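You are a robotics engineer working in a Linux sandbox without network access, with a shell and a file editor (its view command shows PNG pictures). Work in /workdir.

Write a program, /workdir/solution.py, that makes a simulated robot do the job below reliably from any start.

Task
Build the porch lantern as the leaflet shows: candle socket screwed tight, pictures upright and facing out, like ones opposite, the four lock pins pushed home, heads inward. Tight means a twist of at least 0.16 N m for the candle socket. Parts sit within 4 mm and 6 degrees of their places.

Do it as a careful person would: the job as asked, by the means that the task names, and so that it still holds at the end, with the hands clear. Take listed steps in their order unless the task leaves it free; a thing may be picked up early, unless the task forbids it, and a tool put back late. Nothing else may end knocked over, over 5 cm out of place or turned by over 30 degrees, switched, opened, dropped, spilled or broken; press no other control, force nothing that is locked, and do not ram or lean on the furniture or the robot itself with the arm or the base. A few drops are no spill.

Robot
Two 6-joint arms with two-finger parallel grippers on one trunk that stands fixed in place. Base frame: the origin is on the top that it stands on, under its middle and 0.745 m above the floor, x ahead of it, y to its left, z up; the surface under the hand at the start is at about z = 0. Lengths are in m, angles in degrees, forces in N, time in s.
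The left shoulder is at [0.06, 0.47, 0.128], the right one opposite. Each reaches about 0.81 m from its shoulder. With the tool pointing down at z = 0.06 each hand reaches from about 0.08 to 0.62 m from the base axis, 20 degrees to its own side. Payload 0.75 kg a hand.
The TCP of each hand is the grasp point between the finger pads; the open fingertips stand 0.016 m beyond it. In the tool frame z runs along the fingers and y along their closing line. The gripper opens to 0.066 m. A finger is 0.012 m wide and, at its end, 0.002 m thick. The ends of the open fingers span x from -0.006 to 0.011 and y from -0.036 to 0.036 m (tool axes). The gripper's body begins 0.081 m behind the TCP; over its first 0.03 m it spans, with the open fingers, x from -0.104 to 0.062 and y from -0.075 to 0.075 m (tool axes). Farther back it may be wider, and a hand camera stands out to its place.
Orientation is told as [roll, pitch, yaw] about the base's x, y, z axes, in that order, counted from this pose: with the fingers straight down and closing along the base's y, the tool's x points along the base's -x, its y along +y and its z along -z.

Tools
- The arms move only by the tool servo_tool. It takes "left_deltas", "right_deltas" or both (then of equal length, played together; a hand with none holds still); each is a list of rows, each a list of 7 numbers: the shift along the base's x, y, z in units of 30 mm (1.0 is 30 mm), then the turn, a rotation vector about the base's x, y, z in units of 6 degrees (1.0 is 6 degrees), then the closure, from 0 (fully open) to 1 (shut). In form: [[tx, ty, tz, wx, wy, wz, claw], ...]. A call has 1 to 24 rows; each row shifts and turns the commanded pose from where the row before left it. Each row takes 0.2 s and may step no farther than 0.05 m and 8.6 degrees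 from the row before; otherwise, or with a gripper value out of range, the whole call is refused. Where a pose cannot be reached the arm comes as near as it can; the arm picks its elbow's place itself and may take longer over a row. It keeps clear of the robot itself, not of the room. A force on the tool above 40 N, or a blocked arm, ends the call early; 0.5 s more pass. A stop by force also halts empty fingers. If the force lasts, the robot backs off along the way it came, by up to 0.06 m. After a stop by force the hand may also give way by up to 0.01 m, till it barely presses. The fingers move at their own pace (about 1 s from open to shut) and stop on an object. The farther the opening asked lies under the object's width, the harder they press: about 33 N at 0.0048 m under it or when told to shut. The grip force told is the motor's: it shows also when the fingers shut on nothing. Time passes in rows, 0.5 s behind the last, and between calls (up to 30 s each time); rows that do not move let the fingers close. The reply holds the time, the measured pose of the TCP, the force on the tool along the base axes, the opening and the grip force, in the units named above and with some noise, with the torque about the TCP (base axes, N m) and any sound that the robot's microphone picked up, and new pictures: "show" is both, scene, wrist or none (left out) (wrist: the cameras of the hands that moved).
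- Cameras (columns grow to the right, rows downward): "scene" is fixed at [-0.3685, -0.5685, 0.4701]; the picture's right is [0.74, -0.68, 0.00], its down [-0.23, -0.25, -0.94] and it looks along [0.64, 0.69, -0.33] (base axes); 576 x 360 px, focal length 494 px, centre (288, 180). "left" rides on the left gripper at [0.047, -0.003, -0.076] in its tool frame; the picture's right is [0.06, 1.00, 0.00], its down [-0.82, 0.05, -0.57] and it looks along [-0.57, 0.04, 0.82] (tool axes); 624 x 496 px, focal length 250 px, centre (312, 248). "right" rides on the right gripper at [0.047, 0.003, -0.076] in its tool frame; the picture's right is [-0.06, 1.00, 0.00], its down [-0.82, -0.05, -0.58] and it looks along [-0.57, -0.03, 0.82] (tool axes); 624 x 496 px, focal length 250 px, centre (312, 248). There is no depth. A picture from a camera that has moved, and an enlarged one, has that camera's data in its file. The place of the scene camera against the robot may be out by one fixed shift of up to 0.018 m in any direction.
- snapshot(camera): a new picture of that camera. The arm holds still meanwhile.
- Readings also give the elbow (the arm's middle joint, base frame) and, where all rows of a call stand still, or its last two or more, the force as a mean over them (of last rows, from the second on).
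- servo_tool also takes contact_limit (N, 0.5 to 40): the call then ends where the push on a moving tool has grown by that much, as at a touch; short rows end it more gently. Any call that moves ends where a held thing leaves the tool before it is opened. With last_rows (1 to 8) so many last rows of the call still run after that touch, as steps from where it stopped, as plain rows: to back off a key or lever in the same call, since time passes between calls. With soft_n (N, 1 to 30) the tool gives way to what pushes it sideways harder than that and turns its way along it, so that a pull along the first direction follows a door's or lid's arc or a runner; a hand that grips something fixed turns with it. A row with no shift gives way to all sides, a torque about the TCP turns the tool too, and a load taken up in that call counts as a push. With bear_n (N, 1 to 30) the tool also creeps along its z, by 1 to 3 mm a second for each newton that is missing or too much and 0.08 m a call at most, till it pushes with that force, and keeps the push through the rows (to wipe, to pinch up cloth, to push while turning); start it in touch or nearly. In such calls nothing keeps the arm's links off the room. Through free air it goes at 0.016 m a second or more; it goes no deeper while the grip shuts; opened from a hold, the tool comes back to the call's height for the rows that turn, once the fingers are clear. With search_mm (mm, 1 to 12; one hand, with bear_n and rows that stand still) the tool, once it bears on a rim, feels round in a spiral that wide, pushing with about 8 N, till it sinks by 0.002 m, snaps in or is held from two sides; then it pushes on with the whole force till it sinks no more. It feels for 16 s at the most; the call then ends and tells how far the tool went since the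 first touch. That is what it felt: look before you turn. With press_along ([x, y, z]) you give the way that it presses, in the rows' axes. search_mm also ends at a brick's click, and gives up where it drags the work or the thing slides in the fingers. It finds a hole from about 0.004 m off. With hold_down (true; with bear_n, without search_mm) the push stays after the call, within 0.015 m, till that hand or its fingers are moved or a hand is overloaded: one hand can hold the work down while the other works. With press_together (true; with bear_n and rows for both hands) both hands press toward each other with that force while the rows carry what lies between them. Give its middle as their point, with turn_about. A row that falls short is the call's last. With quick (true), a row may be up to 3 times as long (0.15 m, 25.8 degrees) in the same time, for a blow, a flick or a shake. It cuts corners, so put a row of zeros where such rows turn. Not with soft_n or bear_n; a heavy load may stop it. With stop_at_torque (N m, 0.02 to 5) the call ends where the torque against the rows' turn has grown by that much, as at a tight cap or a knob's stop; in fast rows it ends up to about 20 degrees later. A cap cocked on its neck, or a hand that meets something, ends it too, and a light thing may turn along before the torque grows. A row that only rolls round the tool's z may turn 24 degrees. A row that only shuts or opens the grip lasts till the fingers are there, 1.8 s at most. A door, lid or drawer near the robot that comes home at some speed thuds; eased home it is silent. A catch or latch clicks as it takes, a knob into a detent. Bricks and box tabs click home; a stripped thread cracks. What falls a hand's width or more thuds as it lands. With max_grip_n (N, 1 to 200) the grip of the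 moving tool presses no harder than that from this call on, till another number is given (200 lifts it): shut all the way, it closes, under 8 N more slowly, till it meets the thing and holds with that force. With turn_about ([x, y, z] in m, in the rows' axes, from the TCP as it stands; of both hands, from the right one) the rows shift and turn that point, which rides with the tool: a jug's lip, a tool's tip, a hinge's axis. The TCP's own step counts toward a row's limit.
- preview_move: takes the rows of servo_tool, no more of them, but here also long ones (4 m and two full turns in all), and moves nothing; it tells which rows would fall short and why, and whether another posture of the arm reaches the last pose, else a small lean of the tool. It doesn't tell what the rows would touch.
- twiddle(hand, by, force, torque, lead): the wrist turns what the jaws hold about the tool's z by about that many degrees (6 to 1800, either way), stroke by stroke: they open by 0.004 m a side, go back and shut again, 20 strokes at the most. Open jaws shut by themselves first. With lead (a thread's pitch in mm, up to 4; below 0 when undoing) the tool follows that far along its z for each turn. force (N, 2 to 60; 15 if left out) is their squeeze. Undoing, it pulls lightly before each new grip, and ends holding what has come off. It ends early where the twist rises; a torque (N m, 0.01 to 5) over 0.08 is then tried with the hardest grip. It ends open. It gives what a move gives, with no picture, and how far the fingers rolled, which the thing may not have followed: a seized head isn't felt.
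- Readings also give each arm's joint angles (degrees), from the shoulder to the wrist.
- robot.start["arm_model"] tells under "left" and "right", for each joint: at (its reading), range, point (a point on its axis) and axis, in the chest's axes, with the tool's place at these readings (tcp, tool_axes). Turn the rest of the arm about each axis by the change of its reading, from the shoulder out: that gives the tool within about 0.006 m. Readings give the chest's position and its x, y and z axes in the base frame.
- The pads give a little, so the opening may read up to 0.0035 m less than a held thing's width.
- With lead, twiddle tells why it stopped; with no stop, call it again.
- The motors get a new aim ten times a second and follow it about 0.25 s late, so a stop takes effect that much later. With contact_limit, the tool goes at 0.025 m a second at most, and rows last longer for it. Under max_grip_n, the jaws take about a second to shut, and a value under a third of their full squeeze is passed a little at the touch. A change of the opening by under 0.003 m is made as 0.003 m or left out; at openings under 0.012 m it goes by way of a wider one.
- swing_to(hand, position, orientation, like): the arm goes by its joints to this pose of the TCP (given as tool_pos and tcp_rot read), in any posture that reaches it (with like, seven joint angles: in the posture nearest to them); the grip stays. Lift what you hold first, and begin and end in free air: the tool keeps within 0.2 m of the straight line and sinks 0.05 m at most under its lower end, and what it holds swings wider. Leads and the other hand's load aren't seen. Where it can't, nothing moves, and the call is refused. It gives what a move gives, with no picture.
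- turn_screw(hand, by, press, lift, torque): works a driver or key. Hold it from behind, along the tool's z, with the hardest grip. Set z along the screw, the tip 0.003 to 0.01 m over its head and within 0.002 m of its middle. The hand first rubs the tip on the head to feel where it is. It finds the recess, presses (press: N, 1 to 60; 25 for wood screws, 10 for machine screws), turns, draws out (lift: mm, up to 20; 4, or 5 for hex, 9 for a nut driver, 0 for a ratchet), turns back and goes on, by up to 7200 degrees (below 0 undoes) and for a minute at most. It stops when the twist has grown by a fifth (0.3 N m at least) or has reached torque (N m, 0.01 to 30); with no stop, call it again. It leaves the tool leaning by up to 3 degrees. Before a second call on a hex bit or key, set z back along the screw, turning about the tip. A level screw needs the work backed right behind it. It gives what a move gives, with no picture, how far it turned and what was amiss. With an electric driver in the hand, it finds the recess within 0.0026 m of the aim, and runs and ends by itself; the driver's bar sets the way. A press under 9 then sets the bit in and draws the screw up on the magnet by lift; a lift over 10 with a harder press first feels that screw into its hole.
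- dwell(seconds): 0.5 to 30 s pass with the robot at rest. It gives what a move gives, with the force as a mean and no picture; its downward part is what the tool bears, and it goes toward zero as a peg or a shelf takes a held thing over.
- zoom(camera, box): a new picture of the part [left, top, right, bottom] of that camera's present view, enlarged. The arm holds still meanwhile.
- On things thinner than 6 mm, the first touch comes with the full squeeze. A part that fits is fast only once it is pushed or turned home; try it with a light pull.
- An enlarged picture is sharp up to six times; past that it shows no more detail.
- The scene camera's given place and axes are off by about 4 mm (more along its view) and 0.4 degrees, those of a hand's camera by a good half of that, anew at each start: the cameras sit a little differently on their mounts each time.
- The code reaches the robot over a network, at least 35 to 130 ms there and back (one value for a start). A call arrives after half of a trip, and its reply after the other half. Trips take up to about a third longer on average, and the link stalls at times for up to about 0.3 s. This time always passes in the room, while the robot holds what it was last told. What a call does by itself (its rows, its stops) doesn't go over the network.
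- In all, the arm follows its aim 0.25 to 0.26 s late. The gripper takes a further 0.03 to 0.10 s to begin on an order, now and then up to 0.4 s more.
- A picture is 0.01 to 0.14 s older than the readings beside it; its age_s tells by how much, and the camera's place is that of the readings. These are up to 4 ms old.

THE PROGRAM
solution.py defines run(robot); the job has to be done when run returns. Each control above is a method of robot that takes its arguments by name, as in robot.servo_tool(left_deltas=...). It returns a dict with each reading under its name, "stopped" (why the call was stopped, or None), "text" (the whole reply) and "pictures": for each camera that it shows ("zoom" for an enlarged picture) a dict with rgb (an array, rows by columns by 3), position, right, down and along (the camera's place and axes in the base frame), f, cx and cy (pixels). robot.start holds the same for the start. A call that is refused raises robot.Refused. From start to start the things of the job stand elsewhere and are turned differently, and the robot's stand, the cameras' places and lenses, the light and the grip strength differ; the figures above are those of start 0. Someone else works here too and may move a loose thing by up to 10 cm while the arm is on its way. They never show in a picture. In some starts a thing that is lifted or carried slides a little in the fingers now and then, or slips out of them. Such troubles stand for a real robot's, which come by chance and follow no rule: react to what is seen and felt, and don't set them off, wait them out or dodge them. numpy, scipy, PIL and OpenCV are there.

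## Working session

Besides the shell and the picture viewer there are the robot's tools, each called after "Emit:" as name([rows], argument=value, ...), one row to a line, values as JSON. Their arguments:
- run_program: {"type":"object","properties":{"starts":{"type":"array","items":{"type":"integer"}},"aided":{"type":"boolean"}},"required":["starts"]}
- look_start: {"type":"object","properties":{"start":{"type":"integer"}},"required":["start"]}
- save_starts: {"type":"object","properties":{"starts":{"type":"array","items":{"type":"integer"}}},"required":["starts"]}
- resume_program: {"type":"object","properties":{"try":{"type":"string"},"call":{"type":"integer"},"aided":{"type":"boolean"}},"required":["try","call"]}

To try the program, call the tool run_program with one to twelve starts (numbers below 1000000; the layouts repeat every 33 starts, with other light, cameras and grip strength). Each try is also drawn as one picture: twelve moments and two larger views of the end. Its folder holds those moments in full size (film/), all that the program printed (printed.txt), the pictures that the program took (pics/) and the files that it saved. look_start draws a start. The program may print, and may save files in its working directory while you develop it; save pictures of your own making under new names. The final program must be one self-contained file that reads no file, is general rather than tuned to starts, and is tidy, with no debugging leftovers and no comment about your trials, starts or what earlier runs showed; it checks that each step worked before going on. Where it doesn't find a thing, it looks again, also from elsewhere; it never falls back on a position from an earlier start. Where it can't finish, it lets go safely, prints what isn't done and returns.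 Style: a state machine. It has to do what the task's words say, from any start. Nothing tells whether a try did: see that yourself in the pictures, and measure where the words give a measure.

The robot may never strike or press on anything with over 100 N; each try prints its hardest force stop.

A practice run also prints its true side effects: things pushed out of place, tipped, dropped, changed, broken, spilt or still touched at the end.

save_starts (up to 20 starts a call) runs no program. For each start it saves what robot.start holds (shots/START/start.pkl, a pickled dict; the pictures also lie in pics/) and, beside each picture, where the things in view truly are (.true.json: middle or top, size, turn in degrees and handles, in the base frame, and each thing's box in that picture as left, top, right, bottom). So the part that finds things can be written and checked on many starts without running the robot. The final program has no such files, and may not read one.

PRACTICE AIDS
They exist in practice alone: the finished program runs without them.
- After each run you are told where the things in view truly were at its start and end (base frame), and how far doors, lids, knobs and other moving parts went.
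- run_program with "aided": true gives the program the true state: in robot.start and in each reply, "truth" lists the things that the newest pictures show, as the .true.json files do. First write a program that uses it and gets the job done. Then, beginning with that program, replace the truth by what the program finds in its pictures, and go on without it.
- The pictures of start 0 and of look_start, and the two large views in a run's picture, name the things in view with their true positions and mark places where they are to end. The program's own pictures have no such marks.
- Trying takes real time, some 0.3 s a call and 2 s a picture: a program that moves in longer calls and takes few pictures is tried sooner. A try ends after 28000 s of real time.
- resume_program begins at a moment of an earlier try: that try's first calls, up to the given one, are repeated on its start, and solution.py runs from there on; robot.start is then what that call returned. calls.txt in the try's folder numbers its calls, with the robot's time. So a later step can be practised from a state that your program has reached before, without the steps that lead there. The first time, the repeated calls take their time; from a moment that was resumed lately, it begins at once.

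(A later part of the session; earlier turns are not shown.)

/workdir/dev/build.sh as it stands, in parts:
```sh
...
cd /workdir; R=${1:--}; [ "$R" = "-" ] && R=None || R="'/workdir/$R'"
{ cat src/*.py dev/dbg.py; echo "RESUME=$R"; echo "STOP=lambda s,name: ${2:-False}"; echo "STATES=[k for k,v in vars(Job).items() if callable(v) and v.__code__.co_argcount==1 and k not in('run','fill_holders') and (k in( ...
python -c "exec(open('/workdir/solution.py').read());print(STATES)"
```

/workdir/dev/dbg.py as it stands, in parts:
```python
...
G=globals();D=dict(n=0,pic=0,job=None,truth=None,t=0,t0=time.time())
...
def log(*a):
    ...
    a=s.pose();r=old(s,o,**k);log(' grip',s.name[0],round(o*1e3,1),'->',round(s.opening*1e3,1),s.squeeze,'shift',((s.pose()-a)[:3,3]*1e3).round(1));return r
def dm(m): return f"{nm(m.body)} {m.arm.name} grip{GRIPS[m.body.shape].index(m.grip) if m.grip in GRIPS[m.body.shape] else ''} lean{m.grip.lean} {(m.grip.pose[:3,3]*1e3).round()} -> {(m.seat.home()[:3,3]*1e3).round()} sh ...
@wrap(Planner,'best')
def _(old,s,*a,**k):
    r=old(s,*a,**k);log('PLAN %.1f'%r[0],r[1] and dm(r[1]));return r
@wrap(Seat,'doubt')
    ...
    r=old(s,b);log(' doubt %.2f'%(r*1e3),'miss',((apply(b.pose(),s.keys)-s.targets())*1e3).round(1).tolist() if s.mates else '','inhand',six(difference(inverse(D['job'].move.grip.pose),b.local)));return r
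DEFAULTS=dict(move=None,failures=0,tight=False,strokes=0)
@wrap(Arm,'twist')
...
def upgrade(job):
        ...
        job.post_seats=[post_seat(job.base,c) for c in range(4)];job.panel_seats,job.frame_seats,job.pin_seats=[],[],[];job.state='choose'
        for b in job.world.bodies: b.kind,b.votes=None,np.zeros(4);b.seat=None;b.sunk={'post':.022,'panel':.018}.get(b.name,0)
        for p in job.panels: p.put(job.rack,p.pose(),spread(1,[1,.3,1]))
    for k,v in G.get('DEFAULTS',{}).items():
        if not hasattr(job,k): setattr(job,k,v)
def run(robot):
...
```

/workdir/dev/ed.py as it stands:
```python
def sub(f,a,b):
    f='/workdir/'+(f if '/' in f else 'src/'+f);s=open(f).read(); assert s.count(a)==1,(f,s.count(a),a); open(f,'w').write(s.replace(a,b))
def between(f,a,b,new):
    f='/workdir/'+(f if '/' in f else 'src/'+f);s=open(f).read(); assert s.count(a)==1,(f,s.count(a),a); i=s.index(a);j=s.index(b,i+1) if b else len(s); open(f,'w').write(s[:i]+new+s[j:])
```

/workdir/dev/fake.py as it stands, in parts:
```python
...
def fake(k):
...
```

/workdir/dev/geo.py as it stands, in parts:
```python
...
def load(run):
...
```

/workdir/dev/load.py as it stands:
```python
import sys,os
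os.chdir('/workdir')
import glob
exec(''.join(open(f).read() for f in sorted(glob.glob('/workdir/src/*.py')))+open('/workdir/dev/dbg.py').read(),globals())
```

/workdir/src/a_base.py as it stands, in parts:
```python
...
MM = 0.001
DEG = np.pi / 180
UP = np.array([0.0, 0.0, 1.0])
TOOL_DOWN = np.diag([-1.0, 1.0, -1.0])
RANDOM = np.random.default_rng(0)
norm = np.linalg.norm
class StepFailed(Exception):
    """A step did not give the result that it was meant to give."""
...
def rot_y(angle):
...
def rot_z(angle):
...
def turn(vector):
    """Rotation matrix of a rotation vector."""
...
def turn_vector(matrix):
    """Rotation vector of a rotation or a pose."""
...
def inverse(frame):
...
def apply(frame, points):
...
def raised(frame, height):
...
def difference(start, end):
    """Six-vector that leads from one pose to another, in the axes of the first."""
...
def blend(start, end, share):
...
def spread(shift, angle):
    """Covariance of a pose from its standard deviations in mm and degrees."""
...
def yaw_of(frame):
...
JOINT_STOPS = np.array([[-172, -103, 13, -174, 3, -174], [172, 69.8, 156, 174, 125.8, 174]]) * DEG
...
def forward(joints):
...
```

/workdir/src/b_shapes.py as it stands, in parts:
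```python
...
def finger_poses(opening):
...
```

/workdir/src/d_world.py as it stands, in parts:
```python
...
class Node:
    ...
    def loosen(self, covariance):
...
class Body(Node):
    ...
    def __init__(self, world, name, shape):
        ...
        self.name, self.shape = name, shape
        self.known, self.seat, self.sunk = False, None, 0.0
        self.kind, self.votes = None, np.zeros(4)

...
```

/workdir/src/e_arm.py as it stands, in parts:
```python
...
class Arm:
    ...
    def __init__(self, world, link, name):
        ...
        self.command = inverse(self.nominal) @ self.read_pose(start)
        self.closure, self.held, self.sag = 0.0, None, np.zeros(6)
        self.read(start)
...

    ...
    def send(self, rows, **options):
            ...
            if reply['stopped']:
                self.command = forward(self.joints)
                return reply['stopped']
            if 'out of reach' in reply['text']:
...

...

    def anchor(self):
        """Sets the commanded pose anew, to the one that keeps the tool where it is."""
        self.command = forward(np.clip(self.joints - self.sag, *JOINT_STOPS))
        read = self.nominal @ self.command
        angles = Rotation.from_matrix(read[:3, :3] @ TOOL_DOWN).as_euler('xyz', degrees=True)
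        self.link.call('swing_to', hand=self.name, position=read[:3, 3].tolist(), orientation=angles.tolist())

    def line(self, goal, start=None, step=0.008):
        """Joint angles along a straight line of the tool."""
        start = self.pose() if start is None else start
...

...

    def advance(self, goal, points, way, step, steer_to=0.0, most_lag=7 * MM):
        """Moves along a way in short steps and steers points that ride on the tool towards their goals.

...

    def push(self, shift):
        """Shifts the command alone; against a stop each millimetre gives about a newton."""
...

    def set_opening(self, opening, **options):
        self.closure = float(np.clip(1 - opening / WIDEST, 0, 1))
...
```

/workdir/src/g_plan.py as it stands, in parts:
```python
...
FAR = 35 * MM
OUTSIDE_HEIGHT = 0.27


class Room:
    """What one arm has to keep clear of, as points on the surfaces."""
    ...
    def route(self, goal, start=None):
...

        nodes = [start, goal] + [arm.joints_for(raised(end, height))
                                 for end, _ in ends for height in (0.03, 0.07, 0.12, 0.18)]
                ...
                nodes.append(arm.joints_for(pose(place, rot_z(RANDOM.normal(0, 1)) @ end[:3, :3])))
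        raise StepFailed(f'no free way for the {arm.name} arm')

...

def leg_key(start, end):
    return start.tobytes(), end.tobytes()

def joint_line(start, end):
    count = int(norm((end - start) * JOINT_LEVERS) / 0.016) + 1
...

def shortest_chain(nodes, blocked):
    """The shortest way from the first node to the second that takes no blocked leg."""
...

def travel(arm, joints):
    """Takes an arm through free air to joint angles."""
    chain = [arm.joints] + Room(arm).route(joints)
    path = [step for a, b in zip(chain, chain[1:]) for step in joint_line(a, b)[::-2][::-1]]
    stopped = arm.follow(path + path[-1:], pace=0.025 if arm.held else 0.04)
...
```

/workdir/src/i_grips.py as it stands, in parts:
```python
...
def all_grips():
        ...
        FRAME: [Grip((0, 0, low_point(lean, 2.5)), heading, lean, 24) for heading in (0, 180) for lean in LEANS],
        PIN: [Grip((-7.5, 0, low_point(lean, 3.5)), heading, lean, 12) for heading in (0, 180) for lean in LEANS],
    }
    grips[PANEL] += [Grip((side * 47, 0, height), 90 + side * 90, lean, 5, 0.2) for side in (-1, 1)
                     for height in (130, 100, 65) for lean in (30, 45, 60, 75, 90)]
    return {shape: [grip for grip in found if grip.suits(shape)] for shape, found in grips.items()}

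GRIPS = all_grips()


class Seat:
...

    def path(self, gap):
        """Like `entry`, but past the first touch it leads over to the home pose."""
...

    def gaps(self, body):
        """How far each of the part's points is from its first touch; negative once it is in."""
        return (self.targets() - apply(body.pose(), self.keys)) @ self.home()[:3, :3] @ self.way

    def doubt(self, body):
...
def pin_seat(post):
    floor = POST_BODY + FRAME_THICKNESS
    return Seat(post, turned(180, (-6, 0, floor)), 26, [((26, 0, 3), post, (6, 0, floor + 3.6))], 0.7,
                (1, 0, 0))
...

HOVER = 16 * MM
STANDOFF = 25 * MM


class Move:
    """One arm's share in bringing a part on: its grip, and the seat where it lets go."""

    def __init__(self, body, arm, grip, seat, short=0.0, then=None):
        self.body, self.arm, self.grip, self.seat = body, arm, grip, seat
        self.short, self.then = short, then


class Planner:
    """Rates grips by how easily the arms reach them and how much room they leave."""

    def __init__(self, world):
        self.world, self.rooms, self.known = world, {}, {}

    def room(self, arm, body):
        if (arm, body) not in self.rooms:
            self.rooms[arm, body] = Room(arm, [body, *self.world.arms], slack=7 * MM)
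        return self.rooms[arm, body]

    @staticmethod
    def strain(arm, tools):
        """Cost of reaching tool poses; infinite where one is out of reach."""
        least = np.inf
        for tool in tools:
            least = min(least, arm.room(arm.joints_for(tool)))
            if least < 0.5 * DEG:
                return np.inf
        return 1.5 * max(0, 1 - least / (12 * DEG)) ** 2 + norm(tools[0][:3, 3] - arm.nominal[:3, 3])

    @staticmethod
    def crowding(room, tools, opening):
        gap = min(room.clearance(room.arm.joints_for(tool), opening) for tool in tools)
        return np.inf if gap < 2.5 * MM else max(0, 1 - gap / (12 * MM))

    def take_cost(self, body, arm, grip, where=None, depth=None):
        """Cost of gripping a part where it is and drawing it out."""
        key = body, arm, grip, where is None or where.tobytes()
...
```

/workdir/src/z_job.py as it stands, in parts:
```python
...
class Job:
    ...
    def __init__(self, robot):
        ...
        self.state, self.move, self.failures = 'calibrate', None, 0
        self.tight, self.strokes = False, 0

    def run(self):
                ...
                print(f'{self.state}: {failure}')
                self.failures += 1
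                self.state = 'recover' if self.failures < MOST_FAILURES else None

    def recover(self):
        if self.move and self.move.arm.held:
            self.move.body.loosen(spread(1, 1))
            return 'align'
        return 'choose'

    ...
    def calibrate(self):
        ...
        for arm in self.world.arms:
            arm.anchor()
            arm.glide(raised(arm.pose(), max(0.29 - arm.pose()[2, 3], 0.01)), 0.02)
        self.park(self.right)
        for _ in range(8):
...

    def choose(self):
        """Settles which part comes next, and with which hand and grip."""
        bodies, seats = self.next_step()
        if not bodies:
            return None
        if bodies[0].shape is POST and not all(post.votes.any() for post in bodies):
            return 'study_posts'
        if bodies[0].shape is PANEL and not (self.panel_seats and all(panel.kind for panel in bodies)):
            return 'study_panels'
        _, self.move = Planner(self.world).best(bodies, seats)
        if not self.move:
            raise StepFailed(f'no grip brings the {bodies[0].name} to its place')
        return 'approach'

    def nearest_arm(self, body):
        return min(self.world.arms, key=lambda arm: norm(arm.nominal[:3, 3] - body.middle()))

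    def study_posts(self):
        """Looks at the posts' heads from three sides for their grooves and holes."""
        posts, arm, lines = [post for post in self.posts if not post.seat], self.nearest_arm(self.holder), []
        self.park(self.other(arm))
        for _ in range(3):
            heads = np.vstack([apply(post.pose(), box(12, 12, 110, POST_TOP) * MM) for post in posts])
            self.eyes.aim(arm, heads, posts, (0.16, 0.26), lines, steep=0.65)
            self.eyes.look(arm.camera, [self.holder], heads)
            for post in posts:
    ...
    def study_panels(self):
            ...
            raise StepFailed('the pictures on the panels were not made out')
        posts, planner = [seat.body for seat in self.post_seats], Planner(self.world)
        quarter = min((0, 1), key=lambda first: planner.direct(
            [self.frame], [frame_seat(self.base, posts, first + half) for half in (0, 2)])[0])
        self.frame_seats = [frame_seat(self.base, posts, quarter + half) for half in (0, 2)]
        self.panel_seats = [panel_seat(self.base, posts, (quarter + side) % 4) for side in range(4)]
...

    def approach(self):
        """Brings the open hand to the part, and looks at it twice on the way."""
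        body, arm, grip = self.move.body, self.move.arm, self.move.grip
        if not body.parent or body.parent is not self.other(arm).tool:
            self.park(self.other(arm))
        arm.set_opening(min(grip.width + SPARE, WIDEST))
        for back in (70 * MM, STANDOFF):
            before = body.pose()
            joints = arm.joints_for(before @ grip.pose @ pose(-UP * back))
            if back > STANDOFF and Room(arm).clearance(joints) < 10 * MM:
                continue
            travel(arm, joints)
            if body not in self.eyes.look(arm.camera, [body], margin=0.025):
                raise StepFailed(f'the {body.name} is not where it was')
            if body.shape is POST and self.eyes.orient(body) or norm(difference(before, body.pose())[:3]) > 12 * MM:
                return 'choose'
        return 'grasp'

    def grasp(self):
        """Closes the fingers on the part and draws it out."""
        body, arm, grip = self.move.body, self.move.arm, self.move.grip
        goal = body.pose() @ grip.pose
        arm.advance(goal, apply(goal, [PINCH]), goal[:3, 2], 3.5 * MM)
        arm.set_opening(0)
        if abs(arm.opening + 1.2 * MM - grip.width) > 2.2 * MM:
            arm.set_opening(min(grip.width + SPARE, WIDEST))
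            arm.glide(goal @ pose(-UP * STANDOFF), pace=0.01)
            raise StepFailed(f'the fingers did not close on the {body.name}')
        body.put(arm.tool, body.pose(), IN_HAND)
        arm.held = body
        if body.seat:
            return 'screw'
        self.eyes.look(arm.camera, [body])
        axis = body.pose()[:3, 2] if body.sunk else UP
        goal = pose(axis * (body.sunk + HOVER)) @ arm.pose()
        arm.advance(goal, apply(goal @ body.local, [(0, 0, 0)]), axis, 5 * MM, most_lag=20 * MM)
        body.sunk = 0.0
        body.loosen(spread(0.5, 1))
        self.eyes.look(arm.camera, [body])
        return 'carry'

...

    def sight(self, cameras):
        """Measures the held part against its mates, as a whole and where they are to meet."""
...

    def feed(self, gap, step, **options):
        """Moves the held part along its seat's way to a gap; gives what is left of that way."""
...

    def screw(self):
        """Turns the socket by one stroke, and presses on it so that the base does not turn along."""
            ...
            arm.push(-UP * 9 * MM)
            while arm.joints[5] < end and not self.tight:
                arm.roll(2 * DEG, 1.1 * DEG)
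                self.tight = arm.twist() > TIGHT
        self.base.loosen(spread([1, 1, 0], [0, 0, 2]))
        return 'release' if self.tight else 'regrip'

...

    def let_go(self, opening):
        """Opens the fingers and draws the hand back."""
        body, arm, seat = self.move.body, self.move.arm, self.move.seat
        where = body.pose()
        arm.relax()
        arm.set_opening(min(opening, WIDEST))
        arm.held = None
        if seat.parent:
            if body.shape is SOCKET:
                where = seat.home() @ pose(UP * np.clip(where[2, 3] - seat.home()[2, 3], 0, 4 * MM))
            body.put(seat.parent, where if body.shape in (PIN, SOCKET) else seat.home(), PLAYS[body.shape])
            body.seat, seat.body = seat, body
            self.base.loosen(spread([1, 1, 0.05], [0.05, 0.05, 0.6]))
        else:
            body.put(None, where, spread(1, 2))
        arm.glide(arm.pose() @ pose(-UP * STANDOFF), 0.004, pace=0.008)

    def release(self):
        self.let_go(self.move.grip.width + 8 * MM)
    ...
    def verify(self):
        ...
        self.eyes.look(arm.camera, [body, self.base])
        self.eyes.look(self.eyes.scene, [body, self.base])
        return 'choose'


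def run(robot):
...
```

```bash
cd /workdir && python - <<'E'
import sys;sys.path.insert(0,'/workdir/dev')
from ed import *
# ---- arm
between('e_arm.py','    def anchor(self','    def line(','''    def anchor(self):
        """Sets the commanded pose anew, to the one that keeps the tool where it is."""
        joints = np.clip(self.joints - self.sag, *JOINT_STOPS)
        read = self.nominal @ forward(joints)
        angles = Rotation.from_matrix(read[:3, :3] @ TOOL_DOWN).as_euler('xyz', degrees=True)
        self.link.call('swing_to', hand=self.name, position=read[:3, 3].tolist(), orientation=angles.tolist())
        self.command, self.anchored = forward(joints), True

''')
sub('e_arm.py','''                self.command = forward(self.joints)
''','''                self.command, self.anchored = forward(self.joints - self.sag), False
''')
sub('e_arm.py','self.closure, self.held, self.sag = 0.0, None, np.zeros(6)','self.closure, self.sag, self.anchored = 0.0, np.zeros(6), False\n        self.held, self.grip = None, None')
between('e_arm.py','    def advance(','    def push(','''    def advance(self, goal, points, way, step, steer_to=0.0, patience=10 * MM):
        """Moves along a way in short steps and steers points that ride on the tool towards their goals.

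        Steering ends `steer_to` before the goal. Gives what is left of the way, once the tool is
        there or has hardly followed the last `patience` of its command.
        """
        riding, sent, lefts = apply(inverse(goal), points), [0.0], []
        while True:
            places = apply(self.pose(), riding)
            miss = (points - places).mean(0)
            left = miss @ way
            lefts.append(left)
            progress = np.interp(sent[-1] - patience, sent, lefts, left=np.inf) - left
            if left < min(step / 3, 1.2 * MM) or progress < 0.15 * patience:
                return left
            rotation = turn_vector(goal @ inverse(self.pose()))
            rotation *= 0.6 * max(0, 1 - 0.25 * DEG / (norm(rotation) + 1e-9)) * (left > steer_to)
            aside = miss - left * way
            shift = aside * min(0.7, 5 * MM / (norm(aside) + 1e-9)) * (left > steer_to)
            shift += way * min(step, max(left, 1.5 * MM))
            sent.append(sent[-1] + shift @ way)
            shift += np.cross(rotation, self.pose()[:3, 3] - places.mean(0))
            aim = pose(self.command[:3, 3] + shift, turn(rotation) @ self.command[:3, :3])
            if self.send([self.row(aim), self.row(aim)]):
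                return left

    def shift(self, offset, step=5 * MM):
        """Moves the tool, and what it holds, straight by an offset, with little drift to the sides."""
        goal = pose(offset) @ self.pose()
        point = goal @ self.held.local if self.held else goal
        return self.advance(goal, point[None, :3, 3], offset / norm(offset), step, patience=20 * MM)

''')
# ---- route
between('g_plan.py','        nodes = [start, goal] + [arm','        raise StepFailed(f\'no free way','''        nodes = [start, goal] + [arm.joints_for(raised(end @ pose(-UP * back), height))
                                 for end, _ in ends for back, height in RETREATS]
        blocked, cleared, tested = set(), set(), 2
        for _ in range(7):
            nodes[tested:] = [joints for joints in nodes[tested:] if arm.room(joints) > 0 and passable(joints)]
            tested = len(nodes)
            for _ in range(150):
                chain = shortest_chain(nodes, blocked)
                if chain is None:
                    break
                for a, b in [leg for leg in zip(chain, chain[1:]) if leg not in cleared]:
                    steps = joint_line(nodes[a], nodes[b])
                    if not all(passable(steps[k]) for k in RANDOM.permutation(len(steps) - 1)):
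                        blocked.add((a, b))
                        break
                    cleared.add((a, b))
                else:
                    return [nodes[index] for index in chain[1:]]
            for joints, (end, _) in zip((start, goal), ends):
                for _ in range(8):
                    place = blend(ends[0][0], ends[1][0], RANDOM.random())[:3, 3] + RANDOM.normal(0, 0.08, 3)
                    place[2] = RANDOM.uniform(0.15, 0.42)
                    nodes.append(arm.joints_for(pose(place, rot_z(RANDOM.normal(0, 1)) @ end[:3, :3])))
                    nodes.append(joints + RANDOM.normal(FOLDING, 0.1) * RANDOM.uniform(0.3, 2))
''')
sub('g_plan.py','''OUTSIDE_HEIGHT = 0.27
''','''OUTSIDE_HEIGHT = 0.27
RETREATS = ((0, 0.03), (0, 0.07), (0, 0.12), (0, 0.18), (0.03, 0), (0.06, 0.02), (0.12, 0.04))
FOLDING = np.array([0, -0.25, 0.2, 0, -0.05, 0])
''')
between('g_plan.py','def leg_key','def joint_line','')
between('g_plan.py','def shortest_chain','def travel','''def cheapest_chain(costs):
    """The cheapest way from the first node of a cost matrix to the second, and its cost."""
    total, before = dijkstra(np.where(np.isfinite(costs), costs + 1e-6, 0), indices=0, return_predecessors=True)
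    chain = [1]
    while np.isfinite(total[1]) and chain[0] != 0:
        chain.insert(0, int(before[chain[0]]))
    return chain, total[1]


''')
sub('g_plan.py','''            tested = len(nodes)
            for _ in range(150):
                chain = shortest_chain(nodes, blocked)
                if chain is None:
                    break
''','''            tested, scaled = len(nodes), np.array(nodes) * JOINT_LEVERS
            lengths = norm(scaled[:, None] - scaled, axis=2) + 0.01
            for _ in range(200):
                for leg in blocked:
                    lengths[leg] = np.inf
                chain, length = cheapest_chain(lengths)
                if length == np.inf:
                    break
''')
sub('g_plan.py','''    chain = [arm.joints] + Room(arm).route(joints)
''','''    arm.anchor()
    chain = [arm.joints] + Room(arm).route(joints)
''')
# ---- planner
between('i_grips.py','HOVER = ',None,'''HOVER = 16 * MM
STANDOFF = 25 * MM
SHORT_STOPS = {PANEL: np.arange(0, 60, 8) * MM, PIN: [12 * MM]}
HAND_GAP = 25 * MM
RELAY_COST = 0.6


class Move:
    """One arm's share in bringing a part on: its grip, and the seat where it lets go.

    The hand opens `short` before the part is home, or once the hand of the move `then` has it.
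    """

    def __init__(self, body, arm, grip, seat=None, short=0.0, then=None):
        self.body, self.arm, self.grip, self.seat = body, arm, grip, seat
        self.short, self.then = short, then


def strain(arm, tools):
    """Cost of reaching a series of tool poses; infinite where one is out of reach."""
    tools = np.array(tools)
    least = arm.room(arm.joints_for(tools)).min(0)
    cost = 2 * np.maximum(0, 1 - least / (14 * DEG)) ** 2 + norm(tools[0][..., :3, 3] - arm.nominal[:3, 3], axis=-1)
    return np.where(least > 0.5 * DEG, cost, np.inf)[()]


def crowding(room, tools, opening):
    """Cost of the narrowest gap round the hand in a series of poses."""
    least = FAR
    for tool in tools:
        least = min(least, room.clearance(room.arm.joints_for(tool), opening))
        if least < 2.5 * MM:
            return np.inf
    return max(0, 1 - least / (12 * MM))


def hand_gap(first, second):
    """The room between two hands on one part."""
    hands = [[(grip.pose @ finger, FINGER) for finger in finger_poses(grip.width + SPARE)] + [(grip.pose, PALM)]
             for grip in (first, second)]
    return min(shape.distance(apply(inverse(where) @ frame, other.skin)).min()
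               for (where, shape), (frame, other) in itertools.product(*hands))


class Planner:
    """Finds the chain of grips that brings one of some like parts into one of some seats.

    A hold is an arm with a grip. Tall parts change holds in the air, the others on the table.
    After failures, some noise on the costs makes the next try a different one.
    """

    def __init__(self, world, bodies, seats, noise=0.0):
        self.world, self.bodies, self.seats, self.shape = world, bodies, seats, bodies[0].shape
        self.holds = list(itertools.product(world.arms, GRIPS[self.shape]))
        self.awkwardness = np.array([grip.cost for _, grip in self.holds]) + noise * RANDOM.random(len(self.holds))
        self.rooms = {(arm, body): Room(arm, [body, *world.arms], slack=7 * MM)
                      for arm in world.arms for body in bodies}
        self.in_air = self.shape in (POST, PANEL)

    def take_cost(self, body, arm, grip, where, depth):
        """Cost of gripping a part at a pose and drawing it out."""
        tool = where @ grip.pose
        tools = [tool, tool @ pose(-UP * STANDOFF), raised(tool, depth + HOVER)]
        cost = strain(arm, tools)
        return cost + crowding(self.rooms[arm, body], tools[:2], grip.width + SPARE) if cost < np.inf else cost

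    def beginning(self, arm, grip):
        """The cheapest way to get a part into a hold: its cost and the part."""
        for holder in self.world.arms:
            if holder.held:
                return 0.0 if holder is arm and holder.grip is grip else np.inf, holder.held
        return min(((self.take_cost(body, arm, grip, body.pose(), body.sunk), body) for body in self.bodies),
                   key=lambda option: option[0])

    def ending(self, arm, grip):
        """The cheapest way from a hold into a seat: its cost, the seat and how early the hand lets go."""
        options = [(np.inf, None, 0.0)]
        for seat in self.seats if self.shape is not SOCKET or grip.lean == 0 else ():
            home, shorts = seat.home(), SHORT_STOPS.get(self.shape, [0.0])
            top = seat.waiting() @ grip.pose
            effort = strain(arm, [top, home @ grip.pose, home @ pose(-seat.way * shorts[0]) @ grip.pose
                                  @ pose(-UP * STANDOFF)])
            for short in shorts:
                cost = effort + (short - shorts[0]) / (30 * MM)
                if cost >= min(option[0] for option in options):
                    break
                tool = home @ pose(-seat.way * short) @ grip.pose
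                options.append((cost + crowding(self.rooms[arm, self.bodies[0]],
                                                [tool, tool @ pose(-UP * STANDOFF), top], grip.width + 8 * MM),
                                seat, short))
        return min(options, key=lambda option: option[0])

    def relay_places(self):
        """Poses of the part at which it can change holds."""
        if self.in_air:
            turns = [rot_z(yaw * DEG) @ rot_y(tilt * DEG) for yaw in range(0, 360, 15) for tilt in (0, 25, -25, 50, -50)]
            return np.array([pose(spot - rotation @ self.shape.centre, rotation) for rotation in turns
                             for spot in lattice((0.18, 0.26, 0.34), (-0.12, 0, 0.12), (0.17, 0.24, 0.31))])
        cloud = self.rooms[self.world.arms[0], self.bodies[0]].cloud
        low = cloud[cloud[:, 2] < 0.2, :2]
        spots = [spot for spot in lattice(np.arange(0.12, 0.5, 0.04), np.arange(-0.28, 0.5, 0.04), [0])
                 if norm(low - spot[:2], axis=1).min() > self.shape.radius + 0.03]
        return np.array([pose(spot, rot_z(yaw * DEG)) for spot in spots for yaw in ROUND]).reshape(-1, 4, 4)

    def relay_costs(self, places):
        """The cost of each hold at each place, and the least cost of changing from each hold to each."""
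        reach = np.array([strain(arm, [places @ grip.pose, places @ grip.pose @ pose(-UP * 2 * STANDOFF)])
                          for arm, grip in self.holds], np.float32)
        reach += 0.3 * (1 - places[:, 2, 2])
        links = np.array([(reach[:, row < np.inf] + row[row < np.inf]).min(1, initial=np.inf) for row in reach])
        if self.in_air:
            sides = np.array([arm.side for arm, _ in self.holds])
            links[sides[:, None] == sides] = np.inf
            for point, least in (((0, 0, 0.01), 0.055), ((0, 0, -0.12), 0.2)):
                points = np.array([apply(grip.pose, point) for _, grip in self.holds])
                links[norm(points[:, None] - points, axis=2) < least] = np.inf
        return reach, links / 2 + RELAY_COST

    def relay_fits(self, body, where, giving, taking):
        """Whether both holds have room at a place."""
        if not self.in_air:
            return sum(self.take_cost(body, *hold, where, 0.0) for hold in (giving, taking)) < 3.5
        (giver, first), (taker, second) = giving, taking
        joints = giver.joints_for(where @ first.pose)
        if self.rooms[giver, body].clearance(joints, first.width, (self.shape, inverse(first.pose))) < 22 * MM:
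            return False
        room = Room(taker, [body, *self.world.arms], giver.solids(joints, first.width))
        return all(room.clearance(taker.joints_for(where @ second.pose @ pose(-UP * back)),
                                  second.width + SPARE) > 18 * MM for back in (0, 2 * STANDOFF))

    def relay_place(self, body, places, reach, first, second):
        """A place with room for the change between two holds, or None."""
        giving, taking = self.holds[first], self.holds[second]
        if self.in_air and hand_gap(giving[1], taking[1]) < HAND_GAP:
            return None
        costs = reach[first] + reach[second]
        ranked = np.argsort(costs)[:min((costs < np.inf).sum(), 150)]
        return next((places[k] for k in ranked[np.unique(np.linspace(0, 1, 14) ** 2 * (len(ranked) - 1) // 1).astype(int)]
                     if self.relay_fits(body, places[k], giving, taking)), None)

    def best(self):
        """The cost of the best chain, and its first move; None if there is none."""
        starts, ends = [self.beginning(*hold) for hold in self.holds], [self.ending(*hold) for hold in self.holds]
        costs = np.full((len(self.holds) + 2,) * 2, np.inf)
        costs[0, 2:] = [start[0] for start in starts] + self.awkwardness
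        costs[2:, 1] = [end[0] for end in ends]
        found = {}
        if cheapest_chain(costs)[1] > costs[0].min() + costs[:, 1].min() + RELAY_COST + 0.4:
            places = self.relay_places()
            reach, links = self.relay_costs(places)
            costs[2:, 2:] = links + self.awkwardness
        for attempt in itertools.count():
            chain, cost = cheapest_chain(costs)
            if cost == np.inf:
                return cost, None
            chain = [node - 2 for node in chain[1:-1]]
            body = starts[chain[0]][1]
            for pair in zip(chain, chain[1:]):
                if pair not in found:
                    found[pair] = self.relay_place(body, places, reach, *pair) if attempt < 600 else None
                if found[pair] is None:
                    costs[pair[0] + 2, pair[1] + 2] = np.inf
                    break
            else:
                break
            if attempt == 600:
                costs[2:, 2:] = np.inf
        if len(chain) == 1:
            return cost, Move(body, *self.holds[chain[0]], *ends[chain[0]][1:])
        then = Move(body, *self.holds[chain[1]]) if self.in_air else None
        return cost, Move(body, *self.holds[chain[0]], Seat(None, found[tuple(chain[:2])]), then=then)


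def pinch_move(world, pin, noise):
    """The arm and grip that best squeeze a started pin home against its post, or None."""
    options = [(np.inf, None)]
    for arm in world.arms:
        room = Room(arm, [pin, pin.seat.parent, *world.arms])
        for grip in PINCHES:
            tool = pin.seat.home() @ grip.pose
            tools = [tool, tool @ pose(-UP * STANDOFF)]
            cost = strain(arm, tools) + crowding(room, tools, WIDEST) + grip.cost + noise * RANDOM.random()
            options.append((cost, Move(pin, arm, grip, pin.seat)))
    return min(options, key=lambda option: option[0])[1]
''')
sub('i_grips.py','''        PIN: [Grip((-7.5, 0, low_point(lean, 3.5)), heading, lean, 12) for heading in (0, 180) for lean in LEANS],
    }
''','''        PIN: [Grip((-7.5, 0, low_point(lean, 3.5)), heading, lean, 12) for heading in (0, 180) for lean in LEANS],
    }
    grips[PIN] += [Grip((-6.9, 0, 14), heading, lean, 14, 0.3) for heading in (90, 270) for lean in LEANS]
''')
sub('i_grips.py','''GRIPS = all_grips()
''','''GRIPS = all_grips()
PINCHES = [Grip((-0.9, 0, 14.5), heading, lean, 25.8) for heading in (90, 270) for lean in LEANS]
''')
sub('i_grips.py','''    def path(self, gap):''','''    def waiting(self):
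        """The part's pose while it is lined up, clear of everything."""
        if self.way[2]:
            return self.entry(self.lead_in + HOVER)
        return raised(self.entry(HOVER / 2), HOVER / 2)

    def path(self, gap):''')
sub('i_grips.py','''turned(180, (-6, 0, floor)), 26, [((26, 0, 3), post, (6, 0, floor + 3.6))], 0.7,''','''turned(180, (-6, 0, floor)), 26, [((26, 0, 3), post, (-6, 0, floor + 3.8))], 0.7,''') if False else None
E
sed -n '/^def pin_seat/,/^$/p' src/i_grips.py; python - <<'E'
exec(open('/workdir/dev/load.py').read())
print({k:len(v) for k,v in zip('socket candle post panel frame pin'.split(),GRIPS.values())})
print([(round(np.degrees(yaw_of(g.pose))),g.lean) for g in GRIPS[PIN]])
print(turned(180, (-6, 0, 152)))
E
```

```text
def pin_seat(post):
    floor = POST_BODY + FRAME_THICKNESS
    return Seat(post, turned(180, (-6, 0, floor)), 26, [((26, 0, 3), post, (6, 0, floor + 3.6))], 0.7,
                (1, 0, 0))

{'socket': 156, 'candle': 156, 'post': 136, 'panel': 202, 'frame': 26, 'pin': 34}
[(180, 0), (180, 8), (180, 16), (180, 24), (180, 32), (180, 40), (180, 48), (180, 56), (180, -8), (180, -16), (180, -24), (180, -32), (180, -40), (0, 0), (0, 8), (0, 16), (0, 24), (0, 32), (0, 40), (0, 48), (0, 56), (0, -8), (0, -16), (0, -24), (0, -32), (0, -40), (-90, 0), (-90, 8), (-90, -8), (-90, -16), (90, 0), (90, 8), (90, 16), (90, -8)]
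[[-1.   -0.    0.    0.01]
 [ 0.   -1.    0.   -0.  ]
 [ 0.    0.    1.    0.15]
 [ 0.    0.    0.    1.  ]]
```

```bash
cd /workdir && python - <<'E'
import sys;sys.path.insert(0,'/workdir/dev')
from ed import *
sub('i_grips.py','''Grip((-6.9, 0, 14), heading, lean, 14, 0.3) for heading in (90, 270) for lean in LEANS]''','''Grip((-6.9, 0, low_point(lean, 7.5)), heading, lean, 14, 0.3)
                   for heading in (90, 270) for lean in LEANS]''')
sub('i_grips.py','''PINCHES = [Grip((-0.9, 0, 14.5), heading, lean, 25.8) for heading in (90, 270) for lean in LEANS]
''','')
between('i_grips.py','def pinch_move',None,'''def pinch_move(world, pin, noise):
    """The arm and grip that best squeeze a started pin home against its post, or None."""
    options, out = [(np.inf, None)], max(pin.seat.shortfall(pin), 0) / MM
    for arm in world.arms:
        room = Room(arm, [pin, pin.seat.parent, *world.arms])
        for heading, lean in itertools.product((90, 270), LEANS):
            grip = Grip((out / 2 - 0.9, 0, low_point(lean, 8.5)), heading, lean, PINCHED / MM + out)
            tools = [pin.pose() @ grip.pose @ pose(-UP * back) for back in (0, STANDOFF)]
            cost = strain(arm, tools) + crowding(room, tools, WIDEST) + grip.cost + noise * RANDOM.random()
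            options.append((cost, Move(pin, arm, grip, pin.seat)))
    return min(options, key=lambda option: option[0])[1]
''')
sub('i_grips.py','RELAY_COST = 0.6\n','RELAY_COST = 0.6\nPINCHED = 25.8 * MM\n')
sub('i_grips.py','''    def gaps(self, body):
        """How far each of the part's points is from its first touch; negative once it is in."""
        return (self.targets() - apply(body.pose(), self.keys)) @ self.home()[:3, :3] @ self.way
''','''    def heading(self):
        return self.home()[:3, :3] @ self.way

    def shortfall(self, body):
        """How far a part still has to go along the way in."""
        return (self.home() - body.pose())[:3, 3] @ self.heading()
''')
sub('d_world.py','self.known, self.seat, self.sunk = False, None, 0.0','self.known, self.seat, self.sunk, self.fast = False, None, 0.0, False')
between('z_job.py','    def choose(self)','    def nearest_arm','''    def choose(self):
        """Settles which part comes next, and with which hand and grip."""
        bodies, seats = self.next_step()
        started = [body for body in (self.socket, *self.pins) if body.seat and not body.fast]
        held = [arm.held for arm in self.world.arms if arm.held]
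        if started and started[0].shape is PIN:
            self.move = pinch_move(self.world, started[0], self.noise())
        elif started:
            self.move = Planner(self.world, started, socket_seats(self.base), self.noise()).best()[1]
        elif not bodies:
            return None
        elif bodies[0].shape is POST and not all(post.votes.any() for post in bodies):
            return 'study_posts'
        elif bodies[0].shape is PANEL and not (self.panel_seats and all(panel.kind for panel in bodies)):
            return 'study_panels'
        else:
            self.move = Planner(self.world, held or bodies, seats, self.noise()).best()[1]
        if not self.move:
            raise StepFailed(f'no grip brings the {(started or bodies)[0].name} to its place')
        return 'carry' if held else 'approach'

    def noise(self):
        return min(0.5 * self.setbacks, 2)

''')
sub('z_job.py','''        posts, planner = [seat.body for seat in self.post_seats], Planner(self.world)
        quarter = min((0, 1), key=lambda first: planner.direct(
            [self.frame], [frame_seat(self.base, posts, first + half) for half in (0, 2)])[0])
''','''        posts = [seat.body for seat in self.post_seats]
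        quarter = min((0, 1), key=lambda first: Planner(
            self.world, [self.frame], [frame_seat(self.base, posts, first + half) for half in (0, 2)]).best()[0])
''')
between('z_job.py','    def approach(self)','    def sight(self','''    def approach(self):
        """Brings the open hand to the part, and looks at it twice on the way."""
        body, arm, grip = self.move.body, self.move.arm, self.move.grip
        if self.other(arm).held is not body:
            self.park(self.other(arm))
        arm.set_opening(min(grip.width + SPARE, WIDEST))
        for back in (70 * MM, STANDOFF):
            before = body.pose()
            joints = arm.joints_for(before @ grip.pose @ pose(-UP * back))
            if back > STANDOFF and Room(arm).clearance(joints) < 10 * MM:
                continue
            travel(arm, joints)
            if body not in self.eyes.look(arm.camera, [body], margin=0.025):
                raise StepFailed(f'the {body.name} is not where it was')
            if body.shape is POST and self.eyes.orient(body) or norm(difference(before, body.pose())[:3]) > 12 * MM:
                return 'choose'
        return 'pinch' if body.shape is PIN and body.seat else 'grasp'

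    def reach_in(self):
        """Moves the open fingers round the part."""
        arm, goal = self.move.arm, self.move.body.pose() @ self.move.grip.pose
        if arm.advance(goal, apply(goal, [PINCH]), goal[:3, 2], 3.5 * MM, patience=12 * MM) > 3 * MM:
            arm.shift(-goal[:3, 2] * STANDOFF)
            raise StepFailed(f'the fingers did not get round the {self.move.body.name}')

    def back_off(self, arm, opening):
        """Opens the fingers and draws the hand back."""
        arm.set_opening(min(opening, WIDEST))
        arm.held = None
        arm.shift(-arm.pose()[:3, 2] * STANDOFF)

    def grasp(self):
        """Closes the fingers on the part and takes it from where it is."""
        body, arm, grip = self.move.body, self.move.arm, self.move.grip
        self.reach_in()
        arm.set_opening(0)
        if abs(arm.opening + 1.2 * MM - grip.width) > 2.2 * MM:
            self.back_off(arm, grip.width + SPARE)
            raise StepFailed(f'the fingers did not close on the {body.name}')
        body.put(arm.tool, body.pose(), IN_HAND)
        arm.held, arm.grip, giver = body, grip, self.other(arm)
        if body.seat:
            return 'screw'
        if giver.held:
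            self.back_off(giver, giver.grip.width + SPARE)
            self.park(giver)
            self.eyes.look(arm.camera, [body])
            return 'choose'
        self.eyes.look(arm.camera, [body])
        arm.shift((body.pose()[:3, 2] if body.sunk else UP) * (body.sunk + HOVER))
        body.sunk = 0.0
        body.loosen(spread(0.5, 1))
        self.eyes.look(arm.camera, [body])
        return 'carry'

    def pinch(self):
        """Squeezes a pin home between its head and the far side of the tenon."""
        pin, arm, grip = self.move.body, self.move.arm, self.move.grip
        self.reach_in()
        arm.close_along(grip.width + 2 * MM, PINCHED, pin.seat.heading() * (grip.width - PINCHED) / 2)
        arm.set_opening(0)
        out = arm.opening + 1.2 * MM - PINCHED
        pin.fast = abs(out) < 1.5 * MM
        if out > -1.5 * MM:
            pin.put(pin.seat.parent, pin.seat.home() @ pose((-max(out, 0), 0, 0)), spread(0.5, 2))
        self.back_off(arm, arm.opening + SPARE)
        if not pin.fast:
            raise StepFailed('the pin did not go home')
        return 'verify'

    def tool_goal(self, gap):
        """The tool's pose that brings the held part to a gap before its first touch."""
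        return self.move.seat.path(gap) @ inverse(self.move.body.local)

    def carry(self):
        """Takes the part to just before its seat, or to where the other hand is to take it."""
        body, arm, seat = self.move.body, self.move.arm, self.move.seat
        travel(arm, arm.joints_for((seat.home() if self.move.then else seat.waiting()) @ inverse(body.local)))
        body.loosen(spread(0.3, 0.5))
        if not self.move.then:
            return 'align'
        for camera in (arm.camera, self.eyes.scene):
            self.eyes.look(camera, [body])
        self.move = self.move.then
        return 'approach'

''')
between('z_job.py','    def feed(self','    def screw(self','''    def feed(self, gap, step, way=None, **options):
        """Moves the held part along its seat's way to a gap; gives what is left of that way."""
        goal, seat = self.tool_goal(gap), self.move.seat
        keys = apply(goal @ self.move.body.local, seat.keys if seat.mates else [(0, 0, 0)])
        return self.move.arm.advance(goal, keys, seat.heading() if way is None else way, step, **options)

    def insert(self):
        """Brings the part into its seat, and feels whether it goes in."""
        body, arm, seat = self.move.body, self.move.arm, self.move.seat
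        if seat.mates:
            if body.shape is PIN:
                self.feed(HOVER / 2, 2 * MM, -UP)
            else:
                if seat.lead_in:
                    self.feed(seat.lead_in - 5 * MM, 2.5 * MM)
                self.feed(10 * MM, 3 * MM)
            self.sight([arm.camera])
            reach = min(seat.depth - self.move.short, 7 * MM)
            left = self.feed(-reach, 1.8 * MM, steer_to=reach - 3 * MM)
            seat.doubt(body)
            if left > reach - 3.5 * MM:
                arm.relax()
                arm.shift(-seat.heading() * 14 * MM, 3 * MM)
                raise StepFailed(f'the {body.name} did not go in')
        if body.shape is SOCKET and seat.parent:
            body.seat, seat.body = seat, body
            return 'screw'
        self.feed(self.move.short - seat.depth - (0 if self.move.short else 8 * MM), 5 * MM, steer_to=np.inf,
                  patience=7 * MM)
        return 'release'

''')
sub('z_job.py','''            while arm.joints[5] < end and not self.tight:
                arm.roll(2 * DEG, 1.1 * DEG)
                self.tight = arm.twist() > TIGHT
''','''            while arm.joints[5] < end and not self.socket.fast:
                arm.roll(2 * DEG, 1.1 * DEG)
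                self.socket.fast = arm.twist() > TIGHT
''')
sub('z_job.py',"return 'release' if self.tight else 'regrip'","return 'release' if self.socket.fast else 'regrip'")
sub('z_job.py',"self.tight, self.strokes = False, 0","self.setbacks, self.strokes = 0, 0")
sub('z_job.py',"                self.failures += 1\n","                self.failures += 1\n                self.setbacks += 1\n")
between('z_job.py','    def let_go(self','    def release(self','''    def let_go(self, opening):
        """Leaves the part in its seat."""
        body, arm, seat = self.move.body, self.move.arm, self.move.seat
        where = body.pose()
        arm.relax()
        if seat.parent:
            if body.shape is SOCKET:
                where = seat.home() @ pose(UP * np.clip(where[2, 3] - seat.home()[2, 3], 0, 4 * MM))
            body.put(seat.parent, where if body.shape in (PIN, SOCKET) else seat.home(), PLAYS[body.shape])
            body.seat, seat.body = seat, body
            self.base.loosen(spread([1, 1, 0.05], [0.05, 0.05, 0.6]))
        else:
            body.put(None, pose(where[:3, 3] * (1, 1, 0), rot_z(yaw_of(where))), spread([1.5, 1.5, 0.3], [0.2, 0.2, 2]))
        self.back_off(arm, opening)

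''')
sub('z_job.py','''        self.eyes.look(self.eyes.scene, [body, self.base])
        return 'choose'
''','''        self.eyes.look(self.eyes.scene, [body, self.base])
        self.setbacks = 0
        return 'choose'
''')
sub('e_arm.py','''    def set_opening(self''','''    def close_along(self, wide, narrow, offset):
        """Closes the fingers from one opening to another while the tool shifts."""
        self.set_opening(wide)
        start, count, rows = self.command, int((wide - narrow) / (3.2 * MM)) + 1, []
        for share in np.arange(1, count + 1) / count:
            self.closure = float(1 - (wide + (narrow - wide) * share) / WIDEST)
            rows += [self.row(pose(offset * share) @ start) for _ in range(2)]
        self.send(rows)

    def set_opening(self''')
sub('z_job.py','''            self.move.body.loosen(spread(1, 1))
            return 'align'
''','''            self.move.body.loosen(spread(1, 1))
''')
sub('dev/dbg.py','''    r=old(s,*a,**k);log('PLAN %.1f'%r[0],r[1] and dm(r[1]));return r''','''    t=time.process_time();r=old(s,*a,**k)
    if not D.get('quiet'): log('PLAN %.1f'%r[0],r[1] and dm(r[1]),'%.0fs'%(time.process_time()-t))
    return r''')
sub('dev/dbg.py',''' -> {(m.seat.home()[:3,3]*1e3).round()} short''',''' -> {m.seat and (m.seat.home()[:3,3]*1e3).round()} short''')
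sub('dev/dbg.py','DEFAULTS=dict(move=None,failures=0,tight=False,strokes=0)','DEFAULTS=dict(move=None,failures=0,setbacks=0,strokes=0)')
sub('dev/dbg.py','''    for k,v in G.get('DEFAULTS',{}).items():''','''    for b in job.world.bodies:
        if not hasattr(b,'fast'): b.fast=b is job.socket and getattr(job,'tight',False)
    job.failures=0
    for k,v in G.get('DEFAULTS',{}).items():''')
E
cat > dev/plan.py <<'E'
exec(open('/workdir/dev/fake.py').read())
S=spread(.5,.3);D['quiet']=1
def do(job,bodies,seats,out):
    bodies=[b for b in bodies if b.known and b.seat is None];s=''
    if not bodies: out.append('-');return
    for rep in range(4):
        c,m=Planner(job.world,bodies,seats).best()
        for a in job.world.arms: a.held=None
        if m is None: s+='NONE';m=Move(bodies[0],None,None,seats[0]);break
        d=lambda m:f"{m.arm.name[0]}{m.grip.lean}"+(f"s{m.short*1e3:.0f}" if m.short and m.body.shape is PANEL else '')
        if not rep: s=f'{c:.1f}:'
        if m.then:
            s+=d(m)+'>';bodies=[m.body];a=m.then.arm;a.held,a.grip=m.body,m.then.grip;m.body.put(a.tool,a.pose()@inverse(a.grip.pose),S);continue
        if m.seat.parent is None: s+=f"{d(m)}T";m.body.put(None,m.seat.home(),S);m.body.sunk=0;continue
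        s+=d(m);break
    m.body.put(m.seat.parent,m.seat.home(),S);m.body.seat=m.seat
    if m.body.shape is PIN:
        m.body.put(m.seat.parent,m.seat.home()@pose((-.012,0,0)),S);p=pinch_move(job.world,m.body,0);s+='/'+(d(p) if p else 'NOPINCH');m.body.put(m.seat.parent,m.seat.home(),S)
    out.append(s)
    return m
for k in eval(sys.argv[1]):
    job=fake(k);out=[];t=time.time();b=job.base
    do(job,[job.socket],socket_seats(b),out)
    if not job.socket.known: job.socket.put(b,socket_seats(b)[0].home(),S)
    do(job,[job.candle],candle_seats(job.socket),out);out.append('|')
    seats=[post_seat(b,c) for c in range(4)];posts=[None]*4;free=list(seats)
    for _ in range(4):
        m=do(job,job.posts,free,out)
        if m: posts[seats.index(m.seat)]=m.body;free.remove(m.seat)
    if None in posts: print(k,' '.join(out));continue
    out.append('|');q=int(np.argmin([Planner(job.world,[job.frame],[frame_seat(b,posts,q),frame_seat(b,posts,q+2)]).best()[0] for q in (0,1)])) if job.frame.known else 0
    for kind,qq in(('maple',q),('pine',1-q)):
        free=[panel_seat(b,posts,s) for s in(qq,qq+2)]
        for _ in range(2):
            m=do(job,[p for p in job.panels if getattr(p,'kind','')==kind],free,out)
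            if m: free.remove(m.seat)
    out.append('|');do(job,[job.frame],[frame_seat(b,posts,q),frame_seat(b,posts,q+2)],out);out.append('|')
    if not job.frame.known: job.frame.put(b,frame_seat(b,posts,q).home(),S)
    free=[pin_seat(p) for p in posts]
    for i,p in enumerate(job.pins):
        if not p.known: p.put(None,pose((.12,.1+.05*i,0)),S)
    for _ in range(4):
        m=do(job,job.pins,free,out)
        if m: free.remove(m.seat)
    print(k,(b.pose()[:2,3]*1e3).round().astype(int),' '.join(out),f'{time.time()-t:.0f}s',flush=True)
E
export OMP_NUM_THREADS=1 OPENBLAS_NUM_THREADS=1; (python dev/plan.py "[0,2]" & python dev/plan.py "[3,12]"; wait)
```

```text
3 [454  60] 1.9:l0 1.2:l8 | 0.9:l0 0.9:l8 2.1:l32 3.5:l24 | 4.7:r30>l48s48 5.5:r-16>l45s56 4.3:r56s48 7.3:r0>l75>r56s48 | 1.2:l24 | 1.8:l24/r32 1.9:l24/l8 2.0:l32/NOPINCH 3.4:l-16Tr40/NOPINCH 28s
0 [323  31] 1.7:r0 0.8:l0 | 0.8:l0 0.9:l0 1.0:l16 2.0:l24 | 2.3:r-40s16 4.4:r30>l-40s40 2.9:r40s32 4.4:r30>l-40s40 | 1.1:l8 | 1.6:l24/l0 1.8:l8/l0 2.9:l24Tl24/r32 3.7:l16Tr8/r0 36s
12 [475  77] 3.1:r0Tl0 1.1:l16 | 0.8:l0 1.0:l16 1.4:l24 NONE | 4.1:r45>l40s32 5.7:r0>l60s56 5.9:r0>l75s56 7.3:r8>l75>r64s56 | 1.4:l24 | 1.9:l16/l16 1.9:l24/l16 2.3:l-40/NOPINCH 3.3:l0Tr48/r56 32s
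2 [434  19] NONE 1.3:r24 | 0.9:l0 1.3:l40 1.3:l32 NONE | 4.5:r30>l-40s40 5.9:r0>l75s56 3.1:r48s40 6.2:r0>l75s56 | 1.6:l-32 | 1.9:l24/l8 2.0:l-32/l40 2.1:r32/r16 4.0:l-16Tr48/NOPINCH 30s
```

```bash
cd /workdir && export OMP_NUM_THREADS=1 OPENBLAS_NUM_THREADS=1; nohup python dev/plan.py "range(33)" > dev/o1.txt 2>&1 &
cd /workdir
dev/build.sh runs/018_start1/end.pkl "s.failures>5"
```

```text
['recover', 'calibrate', 'survey', 'choose', 'study_posts', 'study_panels', 'approach', 'grasp', 'pinch', 'carry', 'align', 'insert', 'screw', 'regrip', 'release', 'verify']
```

Emit:
resume_program(try="018_start1", call=81)

```text
start 1: the program ran to its end; ended at 1177 s after 772 calls; force stops 0; side effects: none; picture: runs/031_start1/film.png
truly, at the start (base frame, m): lantern base middle [0.319, 0.095, 0.021], turned 90.0 degrees; battery candle middle [0.152, 0.033, 0.037], turned 161.0 degrees; grooved post middle [0.428, 0.342, 0.105], turned -122.0 degrees; lock pin middle [0.177, 0.243, 0.008], turned 1.0 degrees; grooved post middle [0.484, 0.308, 0.105], turned -32.0 degrees; lock pin middle [0.203, 0.315, 0.008], turned 103.0 degrees; grooved post middle [0.394, 0.286, 0.105], turned -122.0 degrees; lock pin middle [0.331, 0.375, 0.008], turned -100.0 degrees; grooved post middle [0.45, 0.252, 0.105], turned -32.0 degrees; lock pin middle [0.193, 0.42, 0.008], turned 95.0 degrees; maple panel middle [0.264, -0.223, 0.078], turned -60.0 degrees; pine panel middle [0.296, -0.205, 0.078], turned -60.0 degrees; maple panel middle [0.378, -0.157, 0.078], turned -60.0 degrees; pine panel middle [0.334, -0.182, 0.078], turned -60.0 degrees; lantern frame middle [0.512, 0.486, 0.022], turned -87.0 degrees; candle socket middle [0.514, 0.085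, 0.015], turned -65.0 degrees
truly, at the end (base frame, m): lantern base middle [0.32, 0.095, 0.021], turned 90.0 degrees; battery candle middle [0.32, 0.094, 0.087], turned -168.0 degrees; grooved post middle [0.38, 0.155, 0.108], turned 180.0 degrees; lock pin middle [0.177, 0.243, 0.008], turned 1.0 degrees; grooved post middle [0.38, 0.035, 0.108], turned 90.0 degrees; lock pin middle [0.203, 0.315, 0.008], turned 103.0 degrees; grooved post middle [0.259, 0.155, 0.108], turned -90.0 degrees; lock pin middle [0.331, 0.375, 0.008], turned -100.0 degrees; grooved post middle [0.259, 0.035, 0.108], turned 0.0 degrees; lock pin middle [0.193, 0.42, 0.008], turned 95.0 degrees; maple panel middle [0.268, -0.224, 0.077], turned -59.0 degrees; pine panel middle [0.296, -0.207, 0.077], turned -59.0 degrees; maple panel middle [0.259, 0.095, 0.104], turned -90.0 degrees; pine panel middle [0.334, -0.184, 0.077], turned -59.0 degrees; lantern frame middle [0.512, 0.486, 0.022], turned -87.0 degrees; candle socket middle [0.32, 0.095, 0.049], turned -28.0 degrees
grasp: the fingers did not get round the socket
study_panels: the pictures on the panels were not made out
study_panels: the pictures on the panels were not made out
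approach: the panel is not where it was
approach: the panel is not where it was
approach: the panel is not where it was
[853 1177s] END recover real 2211 cpu 92
```

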